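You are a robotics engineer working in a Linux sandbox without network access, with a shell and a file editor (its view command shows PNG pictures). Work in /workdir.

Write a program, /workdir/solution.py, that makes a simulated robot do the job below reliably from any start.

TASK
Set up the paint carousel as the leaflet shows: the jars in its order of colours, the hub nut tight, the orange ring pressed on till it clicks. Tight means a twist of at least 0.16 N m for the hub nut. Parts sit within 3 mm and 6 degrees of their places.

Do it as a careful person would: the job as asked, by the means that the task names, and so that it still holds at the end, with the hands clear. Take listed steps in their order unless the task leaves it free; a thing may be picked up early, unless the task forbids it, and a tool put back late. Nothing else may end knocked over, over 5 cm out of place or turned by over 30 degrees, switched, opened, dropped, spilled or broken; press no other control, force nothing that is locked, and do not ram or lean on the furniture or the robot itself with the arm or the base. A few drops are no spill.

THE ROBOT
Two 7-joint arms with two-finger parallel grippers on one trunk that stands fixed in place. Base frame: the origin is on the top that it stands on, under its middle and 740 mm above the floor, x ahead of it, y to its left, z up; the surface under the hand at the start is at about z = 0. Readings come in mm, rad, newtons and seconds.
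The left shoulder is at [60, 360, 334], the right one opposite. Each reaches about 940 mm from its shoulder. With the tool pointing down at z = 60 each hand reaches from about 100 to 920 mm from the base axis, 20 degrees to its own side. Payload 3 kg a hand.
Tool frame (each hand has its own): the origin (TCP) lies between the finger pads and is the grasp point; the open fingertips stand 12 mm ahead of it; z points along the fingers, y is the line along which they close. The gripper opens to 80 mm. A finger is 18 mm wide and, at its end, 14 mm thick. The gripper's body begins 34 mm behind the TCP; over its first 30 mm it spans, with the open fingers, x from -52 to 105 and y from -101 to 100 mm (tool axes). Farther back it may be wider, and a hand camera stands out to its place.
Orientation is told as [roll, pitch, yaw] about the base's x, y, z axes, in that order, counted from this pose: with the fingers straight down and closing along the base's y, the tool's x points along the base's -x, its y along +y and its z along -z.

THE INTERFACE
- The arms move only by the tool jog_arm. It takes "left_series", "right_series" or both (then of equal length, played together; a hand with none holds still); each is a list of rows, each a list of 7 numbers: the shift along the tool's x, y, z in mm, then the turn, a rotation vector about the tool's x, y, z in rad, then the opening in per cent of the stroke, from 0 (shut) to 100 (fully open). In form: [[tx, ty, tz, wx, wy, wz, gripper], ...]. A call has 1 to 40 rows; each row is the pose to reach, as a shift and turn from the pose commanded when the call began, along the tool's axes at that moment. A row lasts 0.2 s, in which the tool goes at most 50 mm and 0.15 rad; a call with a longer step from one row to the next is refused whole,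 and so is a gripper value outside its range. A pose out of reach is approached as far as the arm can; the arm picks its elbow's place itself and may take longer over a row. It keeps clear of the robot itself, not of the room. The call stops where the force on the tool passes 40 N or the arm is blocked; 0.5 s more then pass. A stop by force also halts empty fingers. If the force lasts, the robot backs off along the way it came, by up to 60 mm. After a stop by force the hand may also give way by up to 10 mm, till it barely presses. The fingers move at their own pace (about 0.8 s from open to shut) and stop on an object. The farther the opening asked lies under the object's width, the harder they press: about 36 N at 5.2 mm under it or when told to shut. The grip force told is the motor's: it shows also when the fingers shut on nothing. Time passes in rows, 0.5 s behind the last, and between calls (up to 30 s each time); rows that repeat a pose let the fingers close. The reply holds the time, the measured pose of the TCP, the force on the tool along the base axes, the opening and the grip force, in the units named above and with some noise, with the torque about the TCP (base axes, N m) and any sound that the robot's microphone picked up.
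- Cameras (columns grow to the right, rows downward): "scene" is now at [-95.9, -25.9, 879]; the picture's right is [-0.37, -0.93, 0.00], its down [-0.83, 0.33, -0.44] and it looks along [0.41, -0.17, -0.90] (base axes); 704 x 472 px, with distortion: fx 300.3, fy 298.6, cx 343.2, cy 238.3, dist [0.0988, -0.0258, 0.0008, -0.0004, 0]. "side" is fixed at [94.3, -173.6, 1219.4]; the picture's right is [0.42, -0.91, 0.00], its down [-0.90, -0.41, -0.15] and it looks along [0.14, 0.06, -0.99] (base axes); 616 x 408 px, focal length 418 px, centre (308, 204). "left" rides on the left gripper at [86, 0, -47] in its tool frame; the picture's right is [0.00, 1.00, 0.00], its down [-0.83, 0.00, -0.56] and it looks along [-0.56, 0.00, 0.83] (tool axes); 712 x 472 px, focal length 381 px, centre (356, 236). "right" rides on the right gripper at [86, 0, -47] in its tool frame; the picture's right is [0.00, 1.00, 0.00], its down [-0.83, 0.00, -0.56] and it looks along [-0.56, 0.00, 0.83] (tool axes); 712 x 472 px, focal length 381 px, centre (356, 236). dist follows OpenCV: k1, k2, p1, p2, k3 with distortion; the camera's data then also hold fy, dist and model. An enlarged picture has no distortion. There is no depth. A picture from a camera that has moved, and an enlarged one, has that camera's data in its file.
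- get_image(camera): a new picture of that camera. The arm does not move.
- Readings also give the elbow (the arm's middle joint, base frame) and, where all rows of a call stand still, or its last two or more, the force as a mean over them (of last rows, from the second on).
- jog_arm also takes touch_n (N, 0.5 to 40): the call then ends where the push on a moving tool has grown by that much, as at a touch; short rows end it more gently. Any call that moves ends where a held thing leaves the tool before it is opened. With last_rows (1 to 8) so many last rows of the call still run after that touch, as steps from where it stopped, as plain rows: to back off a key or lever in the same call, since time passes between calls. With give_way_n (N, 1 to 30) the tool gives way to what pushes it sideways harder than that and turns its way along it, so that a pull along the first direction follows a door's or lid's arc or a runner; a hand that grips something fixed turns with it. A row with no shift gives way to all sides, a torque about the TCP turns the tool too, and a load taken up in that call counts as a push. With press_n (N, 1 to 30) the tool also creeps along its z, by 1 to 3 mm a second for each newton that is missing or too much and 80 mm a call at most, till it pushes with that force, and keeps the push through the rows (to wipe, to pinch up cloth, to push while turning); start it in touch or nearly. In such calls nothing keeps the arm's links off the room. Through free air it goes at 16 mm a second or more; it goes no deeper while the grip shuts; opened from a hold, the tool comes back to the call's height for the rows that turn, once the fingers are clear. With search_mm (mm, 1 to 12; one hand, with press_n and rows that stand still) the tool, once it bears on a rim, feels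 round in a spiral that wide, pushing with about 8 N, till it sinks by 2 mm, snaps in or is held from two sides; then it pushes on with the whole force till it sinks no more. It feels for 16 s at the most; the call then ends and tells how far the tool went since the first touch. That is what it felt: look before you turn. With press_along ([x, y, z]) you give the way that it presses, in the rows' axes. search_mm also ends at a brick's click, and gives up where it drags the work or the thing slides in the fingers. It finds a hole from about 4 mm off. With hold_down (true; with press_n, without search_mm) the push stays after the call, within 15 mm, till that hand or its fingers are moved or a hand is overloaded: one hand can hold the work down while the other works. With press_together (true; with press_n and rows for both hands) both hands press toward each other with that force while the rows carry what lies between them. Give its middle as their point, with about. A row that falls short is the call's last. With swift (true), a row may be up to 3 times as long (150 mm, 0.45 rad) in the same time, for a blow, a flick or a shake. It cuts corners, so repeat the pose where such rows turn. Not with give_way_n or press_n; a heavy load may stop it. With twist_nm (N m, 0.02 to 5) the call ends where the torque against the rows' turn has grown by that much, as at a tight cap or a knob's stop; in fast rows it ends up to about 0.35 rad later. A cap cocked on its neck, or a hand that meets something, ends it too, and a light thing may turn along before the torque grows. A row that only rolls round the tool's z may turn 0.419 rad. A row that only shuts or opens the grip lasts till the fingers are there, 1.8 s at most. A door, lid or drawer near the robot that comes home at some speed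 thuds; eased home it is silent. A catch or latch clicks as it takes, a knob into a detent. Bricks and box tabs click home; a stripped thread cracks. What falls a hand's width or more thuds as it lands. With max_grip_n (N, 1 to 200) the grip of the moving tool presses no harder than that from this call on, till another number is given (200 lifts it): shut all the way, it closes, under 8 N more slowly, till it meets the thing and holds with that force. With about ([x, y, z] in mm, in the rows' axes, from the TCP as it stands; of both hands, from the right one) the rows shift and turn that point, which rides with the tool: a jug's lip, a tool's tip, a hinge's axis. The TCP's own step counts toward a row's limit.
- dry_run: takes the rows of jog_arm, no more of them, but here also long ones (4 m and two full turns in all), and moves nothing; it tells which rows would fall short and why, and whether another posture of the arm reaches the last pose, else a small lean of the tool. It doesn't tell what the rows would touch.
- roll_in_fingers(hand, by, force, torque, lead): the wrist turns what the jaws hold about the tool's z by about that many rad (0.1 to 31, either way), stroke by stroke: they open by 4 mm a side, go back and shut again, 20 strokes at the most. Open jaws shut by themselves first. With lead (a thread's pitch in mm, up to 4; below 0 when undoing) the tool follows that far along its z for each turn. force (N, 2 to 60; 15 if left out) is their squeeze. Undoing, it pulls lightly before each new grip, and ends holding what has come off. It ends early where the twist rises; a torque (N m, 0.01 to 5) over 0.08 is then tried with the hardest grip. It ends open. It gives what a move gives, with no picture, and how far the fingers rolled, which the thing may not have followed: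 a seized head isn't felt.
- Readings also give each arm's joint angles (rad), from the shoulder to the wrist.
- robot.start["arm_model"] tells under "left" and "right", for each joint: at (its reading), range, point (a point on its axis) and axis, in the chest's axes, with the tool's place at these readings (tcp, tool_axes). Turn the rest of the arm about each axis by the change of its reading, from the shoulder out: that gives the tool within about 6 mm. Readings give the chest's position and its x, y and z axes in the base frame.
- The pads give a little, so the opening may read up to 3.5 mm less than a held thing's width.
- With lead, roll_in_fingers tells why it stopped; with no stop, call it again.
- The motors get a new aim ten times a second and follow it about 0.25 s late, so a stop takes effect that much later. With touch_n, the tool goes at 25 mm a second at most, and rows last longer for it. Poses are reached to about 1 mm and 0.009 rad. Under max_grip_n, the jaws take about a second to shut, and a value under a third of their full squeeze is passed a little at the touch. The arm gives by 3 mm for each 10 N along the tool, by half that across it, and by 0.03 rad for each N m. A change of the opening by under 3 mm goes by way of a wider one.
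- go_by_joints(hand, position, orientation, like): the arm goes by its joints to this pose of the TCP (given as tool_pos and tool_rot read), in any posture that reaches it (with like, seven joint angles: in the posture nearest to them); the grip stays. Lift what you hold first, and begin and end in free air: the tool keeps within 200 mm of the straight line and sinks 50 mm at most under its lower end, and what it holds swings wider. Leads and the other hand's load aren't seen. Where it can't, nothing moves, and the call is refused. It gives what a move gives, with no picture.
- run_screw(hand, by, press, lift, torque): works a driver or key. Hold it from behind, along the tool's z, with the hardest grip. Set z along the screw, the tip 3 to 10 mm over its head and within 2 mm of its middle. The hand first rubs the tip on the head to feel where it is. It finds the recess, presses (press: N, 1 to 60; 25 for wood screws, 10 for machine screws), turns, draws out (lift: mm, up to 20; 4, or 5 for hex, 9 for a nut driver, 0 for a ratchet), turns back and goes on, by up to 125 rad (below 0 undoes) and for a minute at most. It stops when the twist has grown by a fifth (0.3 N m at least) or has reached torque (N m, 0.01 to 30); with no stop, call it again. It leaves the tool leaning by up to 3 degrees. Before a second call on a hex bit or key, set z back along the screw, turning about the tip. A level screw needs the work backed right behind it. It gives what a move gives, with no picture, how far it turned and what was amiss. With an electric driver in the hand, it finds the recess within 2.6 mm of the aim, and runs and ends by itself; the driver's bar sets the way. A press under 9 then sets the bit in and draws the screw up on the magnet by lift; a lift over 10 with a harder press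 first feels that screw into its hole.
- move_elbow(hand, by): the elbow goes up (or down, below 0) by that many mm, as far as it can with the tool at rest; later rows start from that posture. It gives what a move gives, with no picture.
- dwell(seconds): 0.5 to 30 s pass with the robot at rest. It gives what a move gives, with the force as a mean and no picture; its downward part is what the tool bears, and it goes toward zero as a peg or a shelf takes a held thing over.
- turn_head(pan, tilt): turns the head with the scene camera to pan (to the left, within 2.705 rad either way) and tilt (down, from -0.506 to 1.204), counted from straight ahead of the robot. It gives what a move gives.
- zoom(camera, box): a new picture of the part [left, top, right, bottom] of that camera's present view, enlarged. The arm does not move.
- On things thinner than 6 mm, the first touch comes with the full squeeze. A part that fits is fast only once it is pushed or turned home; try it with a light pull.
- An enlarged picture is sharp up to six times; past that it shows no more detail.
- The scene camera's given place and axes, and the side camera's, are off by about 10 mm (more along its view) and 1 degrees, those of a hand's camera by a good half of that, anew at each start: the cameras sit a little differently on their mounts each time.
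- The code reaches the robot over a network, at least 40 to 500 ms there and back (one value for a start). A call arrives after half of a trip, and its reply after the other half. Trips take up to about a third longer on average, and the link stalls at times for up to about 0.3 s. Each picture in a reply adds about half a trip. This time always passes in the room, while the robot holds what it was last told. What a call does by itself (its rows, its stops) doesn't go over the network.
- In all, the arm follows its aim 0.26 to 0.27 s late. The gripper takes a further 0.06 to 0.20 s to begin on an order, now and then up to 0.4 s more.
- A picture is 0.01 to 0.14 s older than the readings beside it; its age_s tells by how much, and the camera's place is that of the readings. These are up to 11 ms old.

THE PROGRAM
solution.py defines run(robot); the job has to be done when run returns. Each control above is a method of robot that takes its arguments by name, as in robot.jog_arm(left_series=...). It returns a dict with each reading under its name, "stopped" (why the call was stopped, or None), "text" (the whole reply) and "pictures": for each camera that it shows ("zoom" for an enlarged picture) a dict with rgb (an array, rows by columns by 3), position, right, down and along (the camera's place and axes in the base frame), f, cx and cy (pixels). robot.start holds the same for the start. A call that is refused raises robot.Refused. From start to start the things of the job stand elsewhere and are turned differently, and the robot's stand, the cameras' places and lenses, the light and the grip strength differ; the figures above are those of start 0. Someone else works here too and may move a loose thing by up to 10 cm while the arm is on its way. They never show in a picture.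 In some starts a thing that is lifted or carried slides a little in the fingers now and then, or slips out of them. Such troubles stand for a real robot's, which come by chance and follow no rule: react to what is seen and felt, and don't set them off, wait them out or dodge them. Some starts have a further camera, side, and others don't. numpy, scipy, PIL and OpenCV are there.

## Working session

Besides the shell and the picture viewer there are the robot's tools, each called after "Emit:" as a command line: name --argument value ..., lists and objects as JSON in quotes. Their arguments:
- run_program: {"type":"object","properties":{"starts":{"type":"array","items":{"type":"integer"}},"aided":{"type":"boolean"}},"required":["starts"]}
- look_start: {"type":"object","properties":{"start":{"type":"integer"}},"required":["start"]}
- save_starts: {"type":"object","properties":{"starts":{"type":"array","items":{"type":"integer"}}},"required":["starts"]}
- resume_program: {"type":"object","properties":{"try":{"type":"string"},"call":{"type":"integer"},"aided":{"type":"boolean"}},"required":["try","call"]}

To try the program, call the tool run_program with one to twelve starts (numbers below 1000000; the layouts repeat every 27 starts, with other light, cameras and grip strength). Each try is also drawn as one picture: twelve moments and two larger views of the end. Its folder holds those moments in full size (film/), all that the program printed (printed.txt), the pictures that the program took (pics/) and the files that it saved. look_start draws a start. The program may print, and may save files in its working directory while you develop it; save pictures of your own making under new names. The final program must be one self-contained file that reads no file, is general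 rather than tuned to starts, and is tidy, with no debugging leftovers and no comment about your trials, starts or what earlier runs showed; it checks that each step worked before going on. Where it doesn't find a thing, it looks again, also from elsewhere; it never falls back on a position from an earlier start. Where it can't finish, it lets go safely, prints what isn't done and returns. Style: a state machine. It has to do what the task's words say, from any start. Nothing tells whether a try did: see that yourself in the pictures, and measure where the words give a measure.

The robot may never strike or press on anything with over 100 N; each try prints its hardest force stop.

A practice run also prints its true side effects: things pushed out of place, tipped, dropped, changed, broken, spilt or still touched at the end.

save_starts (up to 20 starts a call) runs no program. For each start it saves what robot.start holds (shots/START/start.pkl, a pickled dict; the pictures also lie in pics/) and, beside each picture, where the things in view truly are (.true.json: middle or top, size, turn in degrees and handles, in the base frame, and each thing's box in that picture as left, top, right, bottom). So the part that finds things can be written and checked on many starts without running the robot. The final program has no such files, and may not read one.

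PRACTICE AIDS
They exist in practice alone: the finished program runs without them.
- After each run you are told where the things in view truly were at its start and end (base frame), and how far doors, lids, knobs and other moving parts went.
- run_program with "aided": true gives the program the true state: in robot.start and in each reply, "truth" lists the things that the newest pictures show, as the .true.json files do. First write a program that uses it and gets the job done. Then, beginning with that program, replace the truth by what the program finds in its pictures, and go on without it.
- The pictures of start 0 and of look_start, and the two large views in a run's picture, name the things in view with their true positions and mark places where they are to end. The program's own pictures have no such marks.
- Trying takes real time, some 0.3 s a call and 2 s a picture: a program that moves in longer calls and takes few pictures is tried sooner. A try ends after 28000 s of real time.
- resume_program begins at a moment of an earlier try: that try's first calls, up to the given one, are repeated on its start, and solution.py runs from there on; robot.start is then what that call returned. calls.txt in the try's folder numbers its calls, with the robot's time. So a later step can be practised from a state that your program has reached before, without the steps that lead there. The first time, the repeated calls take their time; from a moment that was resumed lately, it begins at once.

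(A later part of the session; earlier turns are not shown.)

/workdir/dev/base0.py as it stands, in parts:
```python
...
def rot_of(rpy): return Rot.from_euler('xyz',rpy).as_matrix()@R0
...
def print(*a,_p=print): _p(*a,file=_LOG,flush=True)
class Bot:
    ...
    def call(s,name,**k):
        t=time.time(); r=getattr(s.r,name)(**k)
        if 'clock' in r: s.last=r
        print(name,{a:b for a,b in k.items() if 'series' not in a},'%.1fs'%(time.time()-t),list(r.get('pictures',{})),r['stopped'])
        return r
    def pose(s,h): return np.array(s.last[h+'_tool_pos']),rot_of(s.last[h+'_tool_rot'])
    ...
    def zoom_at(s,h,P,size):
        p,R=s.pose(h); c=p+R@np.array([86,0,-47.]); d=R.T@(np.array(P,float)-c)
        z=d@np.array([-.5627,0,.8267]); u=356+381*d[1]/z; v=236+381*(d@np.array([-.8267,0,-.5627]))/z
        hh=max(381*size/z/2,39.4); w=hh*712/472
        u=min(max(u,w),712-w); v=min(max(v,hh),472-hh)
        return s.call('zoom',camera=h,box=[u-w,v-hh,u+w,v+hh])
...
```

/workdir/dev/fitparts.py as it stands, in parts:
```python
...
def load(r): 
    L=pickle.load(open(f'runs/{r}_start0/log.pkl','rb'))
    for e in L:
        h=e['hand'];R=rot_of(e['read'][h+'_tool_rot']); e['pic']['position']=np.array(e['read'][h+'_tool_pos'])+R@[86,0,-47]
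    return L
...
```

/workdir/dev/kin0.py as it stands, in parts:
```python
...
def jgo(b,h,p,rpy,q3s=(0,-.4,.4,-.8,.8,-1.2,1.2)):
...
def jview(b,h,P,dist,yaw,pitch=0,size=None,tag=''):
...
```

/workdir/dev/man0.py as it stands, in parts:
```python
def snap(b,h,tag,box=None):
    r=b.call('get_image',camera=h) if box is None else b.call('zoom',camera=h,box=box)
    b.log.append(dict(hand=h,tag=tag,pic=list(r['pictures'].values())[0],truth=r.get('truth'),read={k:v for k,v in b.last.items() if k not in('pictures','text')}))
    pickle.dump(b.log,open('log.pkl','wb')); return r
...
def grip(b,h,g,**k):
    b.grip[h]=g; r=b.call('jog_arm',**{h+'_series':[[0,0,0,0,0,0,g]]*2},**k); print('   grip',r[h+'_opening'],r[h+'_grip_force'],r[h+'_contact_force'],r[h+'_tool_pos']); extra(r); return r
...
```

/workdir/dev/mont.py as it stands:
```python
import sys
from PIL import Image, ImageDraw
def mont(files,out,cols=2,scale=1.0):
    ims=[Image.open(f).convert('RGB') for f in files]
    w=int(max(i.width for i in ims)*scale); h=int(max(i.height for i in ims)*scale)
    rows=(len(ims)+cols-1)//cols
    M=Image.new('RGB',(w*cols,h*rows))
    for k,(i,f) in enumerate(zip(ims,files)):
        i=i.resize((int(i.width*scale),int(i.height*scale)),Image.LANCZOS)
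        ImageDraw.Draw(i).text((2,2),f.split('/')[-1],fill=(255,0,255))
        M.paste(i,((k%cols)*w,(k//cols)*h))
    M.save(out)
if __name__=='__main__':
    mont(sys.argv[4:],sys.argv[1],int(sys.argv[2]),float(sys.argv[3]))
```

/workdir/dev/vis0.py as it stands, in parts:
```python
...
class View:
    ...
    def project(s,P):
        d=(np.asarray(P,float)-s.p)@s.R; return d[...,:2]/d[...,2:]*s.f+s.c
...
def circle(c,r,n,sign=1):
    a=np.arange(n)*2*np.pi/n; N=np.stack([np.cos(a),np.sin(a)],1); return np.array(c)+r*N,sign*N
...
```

```bash
cd /workdir
cat > dev/e8.py <<'EOF'
def run(robot):
    b=Bot(robot)
    rows={}
    for h,sg in (('left',1),('right',-1)):
        p,R=b.pose(h); rows[h]=b.rows(h,[min(p[0],520),p[1],410],R,100)
    n=max(len(r) for r in rows.values())
    b.call('jog_arm',**{h+'_series':r+[r[-1]]*(n-len(r)) for h,r in rows.items()})
    park=lambda h,sg: jgo(b,h,[300,sg*780,410],[0,0,sg*1.05])
    park('right',-1)
    for h,sg in (('left',1),('right',-1)):
        for cam,pitch,yaw in ((([400,380,480],0.35,0),([200,170,480],0.6,0)) if sg>0 else (([200,-170,480],0.6,0),([400,-250,480],0.35,0))):
            R=rot_of([0,pitch,yaw]); p=np.array(cam)-R@[86,0,-47]
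            if jgo(b,h,p,[0,pitch,yaw]): b.call('dwell',seconds=0.5); snap(b,h,'survey')
        park(h,sg)
    b.call('turn_head',pan=0,tilt=1.1)
    r=b.call('zoom',camera='scene',box=[100,50,604,388]); b.log.append(dict(hand='scene',tag='scene',pic=r['pictures']['zoom'],truth=r.get('truth'))); pickle.dump(b.log,open('log.pkl','wb'))
    if robot.start['left_tool_pos'][0]==562.0:
        for yaw in (0,1.57,-1.57):
            jgo(b,'right',[430,-130,250],[0,0,yaw]); jview(b,'left',[430,-130,300],420,-1.57,-0.97,260,'hand')
        grip(b,'right',30); b.call('dwell',seconds=0.5); r=b.zoom_at('left',[430,-130,265],90); b.log.append(dict(hand='left',tag='hand',pic=r['pictures']['zoom'],read={k:v for k,v in b.last.items() if k not in('pictures','text')})); pickle.dump(b.log,open('log.pkl','wb'))
EOF
cat dev/base0.py dev/kin0.py dev/man0.py dev/e8.py > solution.py
```

```text
(no output)
```

Emit:
run_program --starts '[0,11,8,4]' --aided true

```text
start 0: the program ran to its end; ended at 54 s after 33 calls; force stops 0; side effects: none; picture: runs/010_start0/film.png
truly, at the start (base frame, mm): thrust bearing middle [94.0, -160.0, 6.0], turned 36.0 degrees; turntable middle [321.0, -549.0, 16.0], turned 112.0 degrees; red paint jar middle [86.0, 46.0, 21.0], turned 6.0 degrees; orange paint jar middle [241.0, 78.0, 21.0], turned -119.0 degrees; yellow paint jar middle [392.0, 331.0, 21.0], turned 142.0 degrees; green paint jar middle [301.0, 149.0, 21.0], turned 138.0 degrees; teal paint jar middle [438.0, 85.0, 21.0], turned 11.0 degrees; blue paint jar middle [361.0, 38.0, 21.0], turned -153.0 degrees; purple paint jar middle [325.0, -32.0, 21.0], turned -44.0 degrees; pink paint jar middle [482.0, -85.0, 21.0], turned -102.0 degrees; brown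 paint jar middle [170.0, 20.0, 21.0], turned 125.0 degrees; black paint jar middle [202.0, 152.0, 21.0], turned 160.0 degrees; grey paint jar middle [387.0, 245.0, 21.0], turned 169.0 degrees; white paint jar middle [216.0, -163.0, 21.0], turned 16.0 degrees; rinse cup middle [512.0, 5.0, 28.0], turned -110.0 degrees; brush scrubber middle [419.0, -37.0, 24.0], turned 84.0 degrees
truly, at the end (base frame, mm): thrust bearing middle [94.0, -160.0, 6.0], turned 36.0 degrees; turntable middle [321.0, -549.0, 16.0], turned 112.0 degrees; red paint jar middle [86.0, 46.0, 21.0], turned 6.0 degrees; orange paint jar middle [241.0, 78.0, 21.0], turned -119.0 degrees; yellow paint jar middle [392.0, 331.0, 21.0], turned 142.0 degrees; green paint jar middle [301.0, 149.0, 21.0], turned 138.0 degrees; teal paint jar middle [438.0, 85.0, 21.0], turned 11.0 degrees; blue paint jar middle [361.0, 38.0, 21.0], turned -153.0 degrees; purple paint jar middle [325.0, -32.0, 21.0], turned -44.0 degrees; pink paint jar middle [482.0, -85.0, 21.0], turned -102.0 degrees; brown paint jar middle [170.0, 20.0, 21.0], turned 125.0 degrees; black paint jar middle [202.0, 152.0, 21.0], turned 160.0 degrees; grey paint jar middle [387.0, 245.0, 21.0], turned 169.0 degrees; white paint jar middle [216.0, -163.0, 21.0], turned 16.0 degrees; rinse cup middle [512.0, 5.0, 28.0], turned -110.0 degrees; brush scrubber middle [419.0, -37.0, 24.0], turned 84.0 degrees

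start 11: the program ran to its end; ended at 26 s after 18 calls; force stops 0; side effects: none; picture: runs/010_start11/film.png
truly, at the start (base frame, mm): thrust bearing middle [199.0, -20.0, 6.0], turned 51.0 degrees; turntable middle [341.0, -262.0, 16.0], turned 140.0 degrees; red paint jar middle [284.0, 318.0, 21.0], turned 10.0 degrees; orange paint jar middle [595.0, 356.0, 21.0], turned 145.0 degrees; yellow paint jar middle [207.0, 134.0, 21.0], turned -86.0 degrees; green paint jar middle [460.0, 384.0, 21.0], turned -62.0 degrees; blue paint jar middle [489.0, 240.0, 21.0], turned 1.0 degrees; purple paint jar middle [417.0, 662.0, 21.0], turned -78.0 degrees; pink paint jar middle [529.0, 309.0, 21.0], turned 74.0 degrees; brown paint jar middle [389.0, 355.0, 21.0], turned -65.0 degrees; black paint jar middle [252.0, 530.0, 21.0], turned -166.0 degrees; grey paint jar middle [195.0, 259.0, 21.0], turned -123.0 degrees; white paint jar middle [578.0, 661.0, 21.0], turned 49.0 degrees; rinse cup middle [477.0, 9.0, 28.0], turned -61.0 degrees; brush scrubber middle [343.0, 534.0, 24.0], turned -80.0 degrees; blotting block middle [280.0, 449.0, 13.0], turned 8.0 degrees
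truly, at the end (base frame, mm): thrust bearing middle [199.0, -20.0, 6.0], turned 51.0 degrees; turntable middle [341.0, -262.0, 16.0], turned 140.0 degrees; red paint jar middle [284.0, 318.0, 21.0], turned 10.0 degrees; orange paint jar middle [595.0, 356.0, 21.0], turned 145.0 degrees; yellow paint jar middle [207.0, 134.0, 21.0], turned -86.0 degrees; green paint jar middle [460.0, 384.0, 21.0], turned -62.0 degrees; teal paint jar middle [94.0, 490.0, 21.0], turned 156.0 degrees; blue paint jar middle [489.0, 240.0, 21.0], turned 1.0 degrees; purple paint jar middle [417.0, 662.0, 21.0], turned -78.0 degrees; pink paint jar middle [529.0, 309.0, 21.0], turned 74.0 degrees; brown paint jar middle [389.0, 355.0, 21.0], turned -65.0 degrees; black paint jar middle [252.0, 530.0, 21.0], turned -166.0 degrees; grey paint jar middle [195.0, 259.0, 21.0], turned -123.0 degrees; white paint jar middle [578.0, 661.0, 21.0], turned 49.0 degrees; rinse cup middle [477.0, 9.0, 28.0], turned -61.0 degrees; brush scrubber middle [343.0, 534.0, 24.0], turned -80.0 degrees

start 8: the program ran to its end; ended at 26 s after 18 calls; force stops 0; side effects: none; picture: runs/010_start8/film.png
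truly, at the start (base frame, mm): thrust bearing middle [41.0, -98.0, 6.0], turned 2.0 degrees; turntable middle [283.0, -536.0, 16.0], turned -76.0 degrees; red paint jar middle [427.0, -139.0, 21.0], turned 129.0 degrees; orange paint jar middle [249.0, 298.0, 21.0], turned -59.0 degrees; yellow paint jar middle [35.0, 223.0, 21.0], turned 145.0 degrees; green paint jar middle [455.0, 143.0, 21.0], turned -25.0 degrees; teal paint jar middle [288.0, 47.0, 21.0], turned -116.0 degrees; blue paint jar middle [433.0, -43.0, 21.0], turned -81.0 degrees; purple paint jar middle [31.0, 87.0, 21.0], turned -169.0 degrees; pink paint jar middle [405.0, 74.0, 21.0], turned 20.0 degrees; brown paint jar middle [259.0, 195.0, 21.0], turned 9.0 degrees; black paint jar middle [149.0, 67.0, 21.0], turned 153.0 degrees; grey paint jar middle [369.0, 185.0, 21.0], turned -62.0 degrees; white paint jar middle [219.0, -2.0, 21.0], turned -68.0 degrees; rinse cup middle [134.0, -154.0, 28.0], turned -114.0 degrees; brush scrubber middle [482.0, 321.0, 24.0], turned -159.0 degrees
truly, at the end (base frame, mm): thrust bearing middle [41.0, -98.0, 6.0], turned 2.0 degrees; turntable middle [283.0, -536.0, 16.0], turned -76.0 degrees; red paint jar middle [427.0, -139.0, 21.0], turned 129.0 degrees; orange paint jar middle [249.0, 298.0, 21.0], turned -59.0 degrees; yellow paint jar middle [35.0, 223.0, 21.0], turned 145.0 degrees; green paint jar middle [455.0, 143.0, 21.0], turned -25.0 degrees; teal paint jar middle [288.0, 47.0, 21.0], turned -116.0 degrees; blue paint jar middle [433.0, -43.0, 21.0], turned -81.0 degrees; purple paint jar middle [31.0, 87.0, 21.0], turned -169.0 degrees; pink paint jar middle [405.0, 74.0, 21.0], turned 20.0 degrees; brown paint jar middle [259.0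, 195.0, 21.0], turned 9.0 degrees; black paint jar middle [149.0, 67.0, 21.0], turned 153.0 degrees; grey paint jar middle [369.0, 185.0, 21.0], turned -62.0 degrees; white paint jar middle [219.0, -2.0, 21.0], turned -68.0 degrees; rinse cup middle [134.0, -154.0, 28.0], turned -114.0 degrees; brush scrubber middle [482.0, 321.0, 24.0], turned -159.0 degrees

start 4: the program ran to its end; ended at 28 s after 18 calls; force stops 0; side effects: none; picture: runs/010_start4/film.png
truly, at the start (base frame, mm): thrust bearing middle [168.0, -116.0, 6.0], turned 1.0 degrees; turntable middle [381.0, -368.0, 16.0], turned -81.0 degrees; red paint jar middle [517.0, 146.0, 21.0], turned 47.0 degrees; orange paint jar middle [228.0, 114.0, 21.0], turned -108.0 degrees; yellow paint jar middle [65.0, 222.0, 21.0], turned -100.0 degrees; green paint jar middle [481.0, 411.0, 21.0], turned 31.0 degrees; teal paint jar middle [543.0, 577.0, 21.0], turned -158.0 degrees; blue paint jar middle [345.0, 465.0, 21.0], turned -17.0 degrees; purple paint jar middle [300.0, 281.0, 21.0], turned 169.0 degrees; pink paint jar middle [407.0, 409.0, 21.0], turned 170.0 degrees; brown paint jar middle [394.0, 232.0, 21.0], turned -27.0 degrees; black paint jar middle [338.0, 344.0, 21.0], turned 19.0 degrees; grey paint jar middle [568.0, 425.0, 21.0], turned 96.0 degrees; white paint jar middle [644.0, 186.0, 21.0], turned -169.0 degrees; rinse cup middle [492.0, -28.0, 28.0], turned -27.0 degrees; brush scrubber middle [236.0, 443.0, 24.0], turned -151.0 degrees
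truly, at the end (base frame, mm): thrust bearing middle [168.0, -116.0, 6.0], turned 1.0 degrees; turntable middle [381.0, -368.0, 16.0], turned -81.0 degrees; red paint jar middle [517.0, 146.0, 21.0], turned 47.0 degrees; orange paint jar middle [228.0, 114.0, 21.0], turned -108.0 degrees; yellow paint jar middle [65.0, 222.0, 21.0], turned -100.0 degrees; green paint jar middle [481.0, 411.0, 21.0], turned 31.0 degrees; teal paint jar middle [543.0, 577.0, 21.0], turned -158.0 degrees; blue paint jar middle [345.0, 465.0, 21.0], turned -17.0 degrees; purple paint jar middle [300.0, 281.0, 21.0], turned 169.0 degrees; pink paint jar middle [407.0, 409.0, 21.0], turned 170.0 degrees; brown paint jar middle [394.0, 232.0, 21.0], turned -27.0 degrees; black paint jar middle [338.0, 344.0, 21.0], turned 19.0 degrees; grey paint jar middle [568.0, 425.0, 21.0], turned 96.0 degrees; white paint jar middle [644.0, 186.0, 21.0], turned -169.0 degrees; rinse cup middle [492.0, -28.0, 28.0], turned -27.0 degrees; brush scrubber middle [236.0, 443.0, 24.0], turned -151.0 degrees
```

```bash
cd /workdir; ls runs; grep -h -E 'NO WAY|refused' runs/01[0-3]*/log.txt | cut -c1-150
```

```text
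002_start0
003_start0
004_start0
005_start0
006_start0
007_start0
008_start0
009_start0
010_start0
010_start11
010_start4
010_start8
```

```bash
cd /workdir; python3 - <<'EOF'
exec(open('dev/vis0.py').read()); exec(open('dev/base0.py').read())
D,m=pickle.load(open('dev/base_fit2.pkl','rb'))
L=pickle.load(open('runs/010_start0/log.pkl','rb'))
k=0
for e in L:
    if e['tag']!='hand': continue
    v=View(e['pic'],m['left']); p=np.array(e['read']['right_tool_pos']); im=v.rgb.copy()
    st=20 if k<3 else 10
    for a in range(-120,121,st):
        for z in range(-20,181,st):
            u=v.project(p+[a,0,z]); cv2.circle(im,tuple(np.round(u).astype(int)),3 if a==0 and z==0 else 1,(255,0,0) if a==0 or z==0 else (0,255,0),-1)
    Image.fromarray(im[::-1,::-1]).save(f'v/h{k}.png'); k+=1
print(k)
L=pickle.load(open('runs/010_start11/log.pkl','rb'))
for i,e in enumerate(L): Image.fromarray(e['pic']['rgb']).save(f'v/s{i}.png')
EOF
python3 dev/mont.py v/a.png 2 1 v/h?.png;  python3 dev/mont.py v/b.png 3 0.7 v/s[0-4].png
```

```text
4
```

View /workdir/v/a.png

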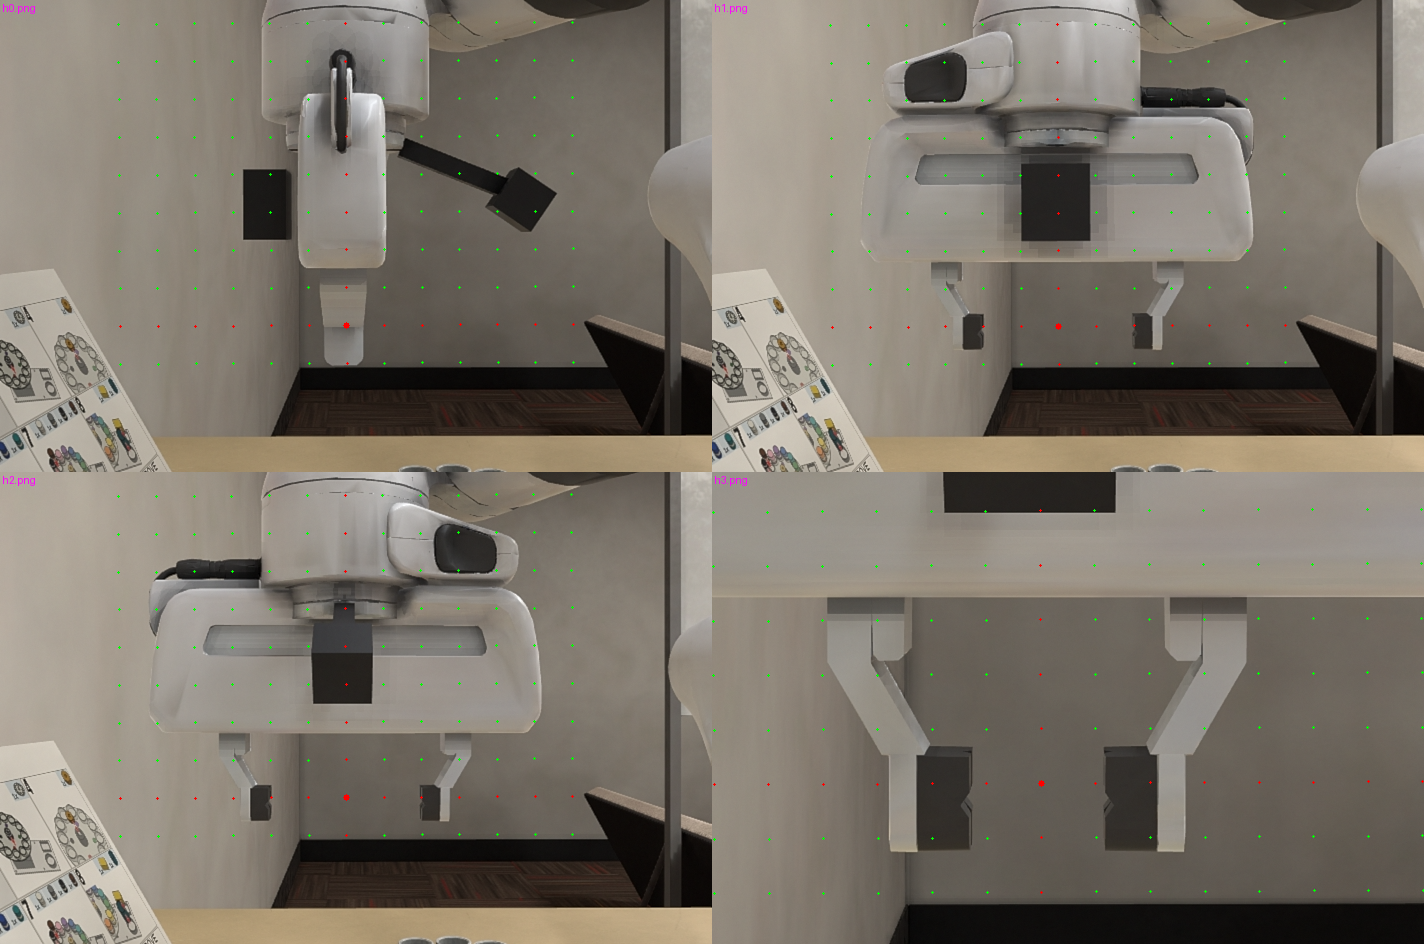

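View /workdir/v/b.png

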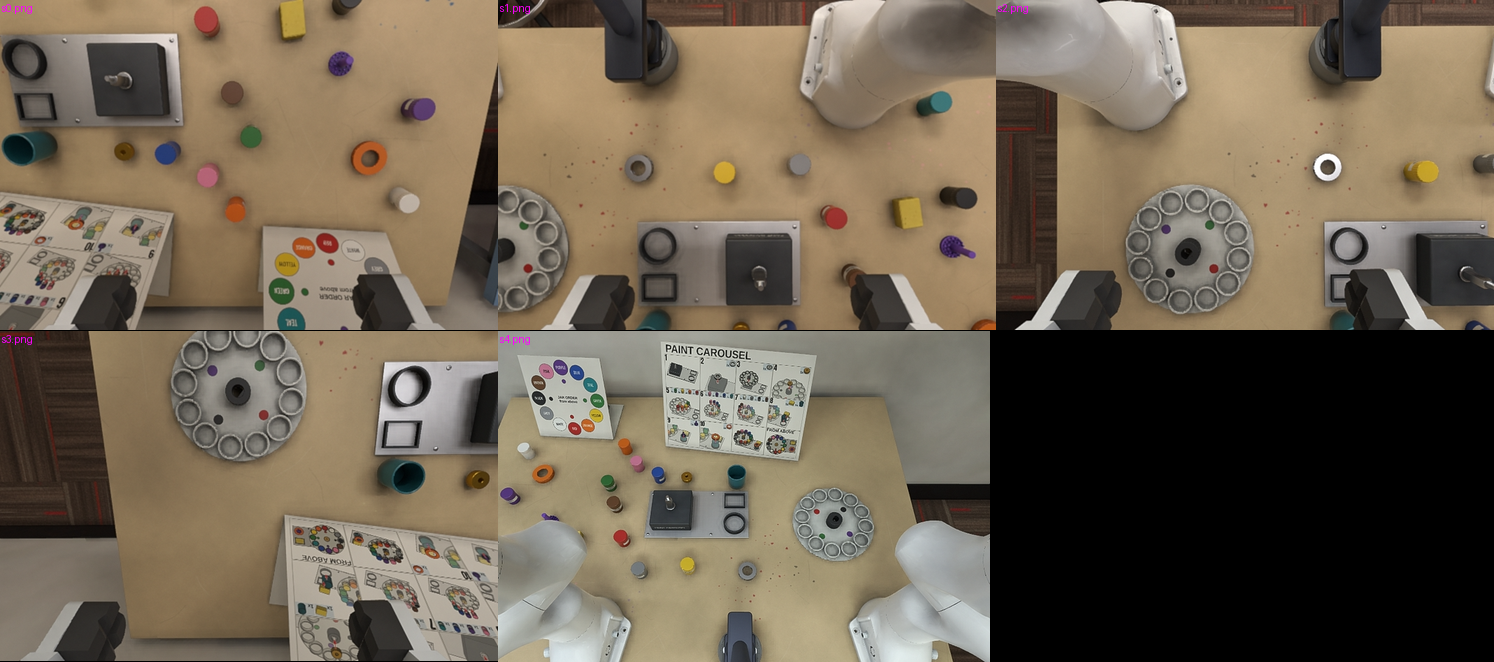

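```bash
cd /workdir; ls -la . dev runs shots | head -120
```

```text
.:
total 48
drwxr-xr-x  8 agent agent 4096 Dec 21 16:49 .
drwxr-xr-x 22 root  root  4096 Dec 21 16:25 ..
drwxr-xr-x  2 agent agent 4096 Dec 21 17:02 dev
drwxr-xr-x  2 agent agent 4096 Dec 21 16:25 pics
drwxr-xr-x 14 agent agent 4096 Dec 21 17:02 runs
drwxr-xr-x 16 agent agent 4096 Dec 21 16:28 shots
-rw-r--r--  1 agent agent 9111 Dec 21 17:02 solution.py
drwxr-xr-x  3 agent agent 4096 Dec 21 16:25 start0
drwxr-xr-x  2 agent agent 4096 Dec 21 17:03 v

dev:
total 84
drwxr-xr-x 2 agent agent 4096 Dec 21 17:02 .
drwxr-xr-x 8 agent agent 4096 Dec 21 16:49 ..
-rw-r--r-- 1 agent agent 2911 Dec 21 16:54 base0.py
-rw-r--r-- 1 agent agent 1035 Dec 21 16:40 base_fit.pkl
-rw-r--r-- 1 agent agent  763 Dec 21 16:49 base_fit2.pkl
-rw-r--r-- 1 agent agent 1044 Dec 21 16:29 e1.py
-rw-r--r-- 1 agent agent 1033 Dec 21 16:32 e2.py
-rw-r--r-- 1 agent agent 1036 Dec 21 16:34 e3.py
-rw-r--r-- 1 agent agent 1605 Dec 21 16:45 e4.py
-rw-r--r-- 1 agent agent  563 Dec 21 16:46 e5.py
-rw-r--r-- 1 agent agent 1740 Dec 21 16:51 e6.py
-rw-r--r-- 1 agent agent 1979 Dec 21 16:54 e7.py
-rw-r--r-- 1 agent agent 1422 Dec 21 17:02 e8.py
-rw-r--r-- 1 agent agent 2664 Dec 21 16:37 fitbase.py
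-rw-r--r-- 1 agent agent 3918 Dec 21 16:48 fitparts.py
-rw-r--r-- 1 agent agent 3193 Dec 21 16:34 kin0.py
-rw-r--r-- 1 agent agent 1585 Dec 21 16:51 man0.py
-rw-r--r-- 1 agent agent  641 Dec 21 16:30 mont.py
-rw-r--r-- 1 agent agent 2089 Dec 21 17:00 selfc.py
-rw-r--r-- 1 agent agent 4312 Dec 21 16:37 vis0.py

runs:
total 56
drwxr-xr-x 14 agent agent 4096 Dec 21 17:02 .
drwxr-xr-x  8 agent agent 4096 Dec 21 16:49 ..
drwxr-xr-x  4 agent agent 4096 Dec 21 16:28 002_start0
drwxr-xr-x  4 agent agent 4096 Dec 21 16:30 003_start0
drwxr-xr-x  4 agent agent 4096 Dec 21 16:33 004_start0
drwxr-xr-x  4 agent agent 4096 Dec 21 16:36 005_start0
drwxr-xr-x  4 agent agent 4096 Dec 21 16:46 006_start0
drwxr-xr-x  4 agent agent 4096 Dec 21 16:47 007_start0
drwxr-xr-x  4 agent agent 4096 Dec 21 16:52 008_start0
drwxr-xr-x  4 agent agent 4096 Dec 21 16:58 009_start0
drwxr-xr-x  4 agent agent 4096 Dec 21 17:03 010_start0
drwxr-xr-x  4 agent agent 4096 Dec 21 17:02 010_start11
drwxr-xr-x  4 agent agent 4096 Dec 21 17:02 010_start4
drwxr-xr-x  4 agent agent 4096 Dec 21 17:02 010_start8

shots:
total 64
drwxr-xr-x 16 agent agent 4096 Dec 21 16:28 .
drwxr-xr-x  8 agent agent 4096 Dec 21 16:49 ..
drwxr-xr-x  3 agent agent 4096 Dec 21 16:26 0
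drwxr-xr-x  3 agent agent 4096 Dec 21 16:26 1
drwxr-xr-x  3 agent agent 4096 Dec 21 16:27 10
drwxr-xr-x  3 agent agent 4096 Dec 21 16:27 11
drwxr-xr-x  3 agent agent 4096 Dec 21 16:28 12
drwxr-xr-x  3 agent agent 4096 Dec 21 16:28 13
drwxr-xr-x  3 agent agent 4096 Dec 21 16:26 2
drwxr-xr-x  3 agent agent 4096 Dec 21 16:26 3
drwxr-xr-x  3 agent agent 4096 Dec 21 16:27 4
drwxr-xr-x  3 agent agent 4096 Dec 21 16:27 5
drwxr-xr-x  3 agent agent 4096 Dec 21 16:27 6
drwxr-xr-x  3 agent agent 4096 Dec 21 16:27 7
drwxr-xr-x  3 agent agent 4096 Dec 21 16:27 8
drwxr-xr-x  3 agent agent 4096 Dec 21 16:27 9
```

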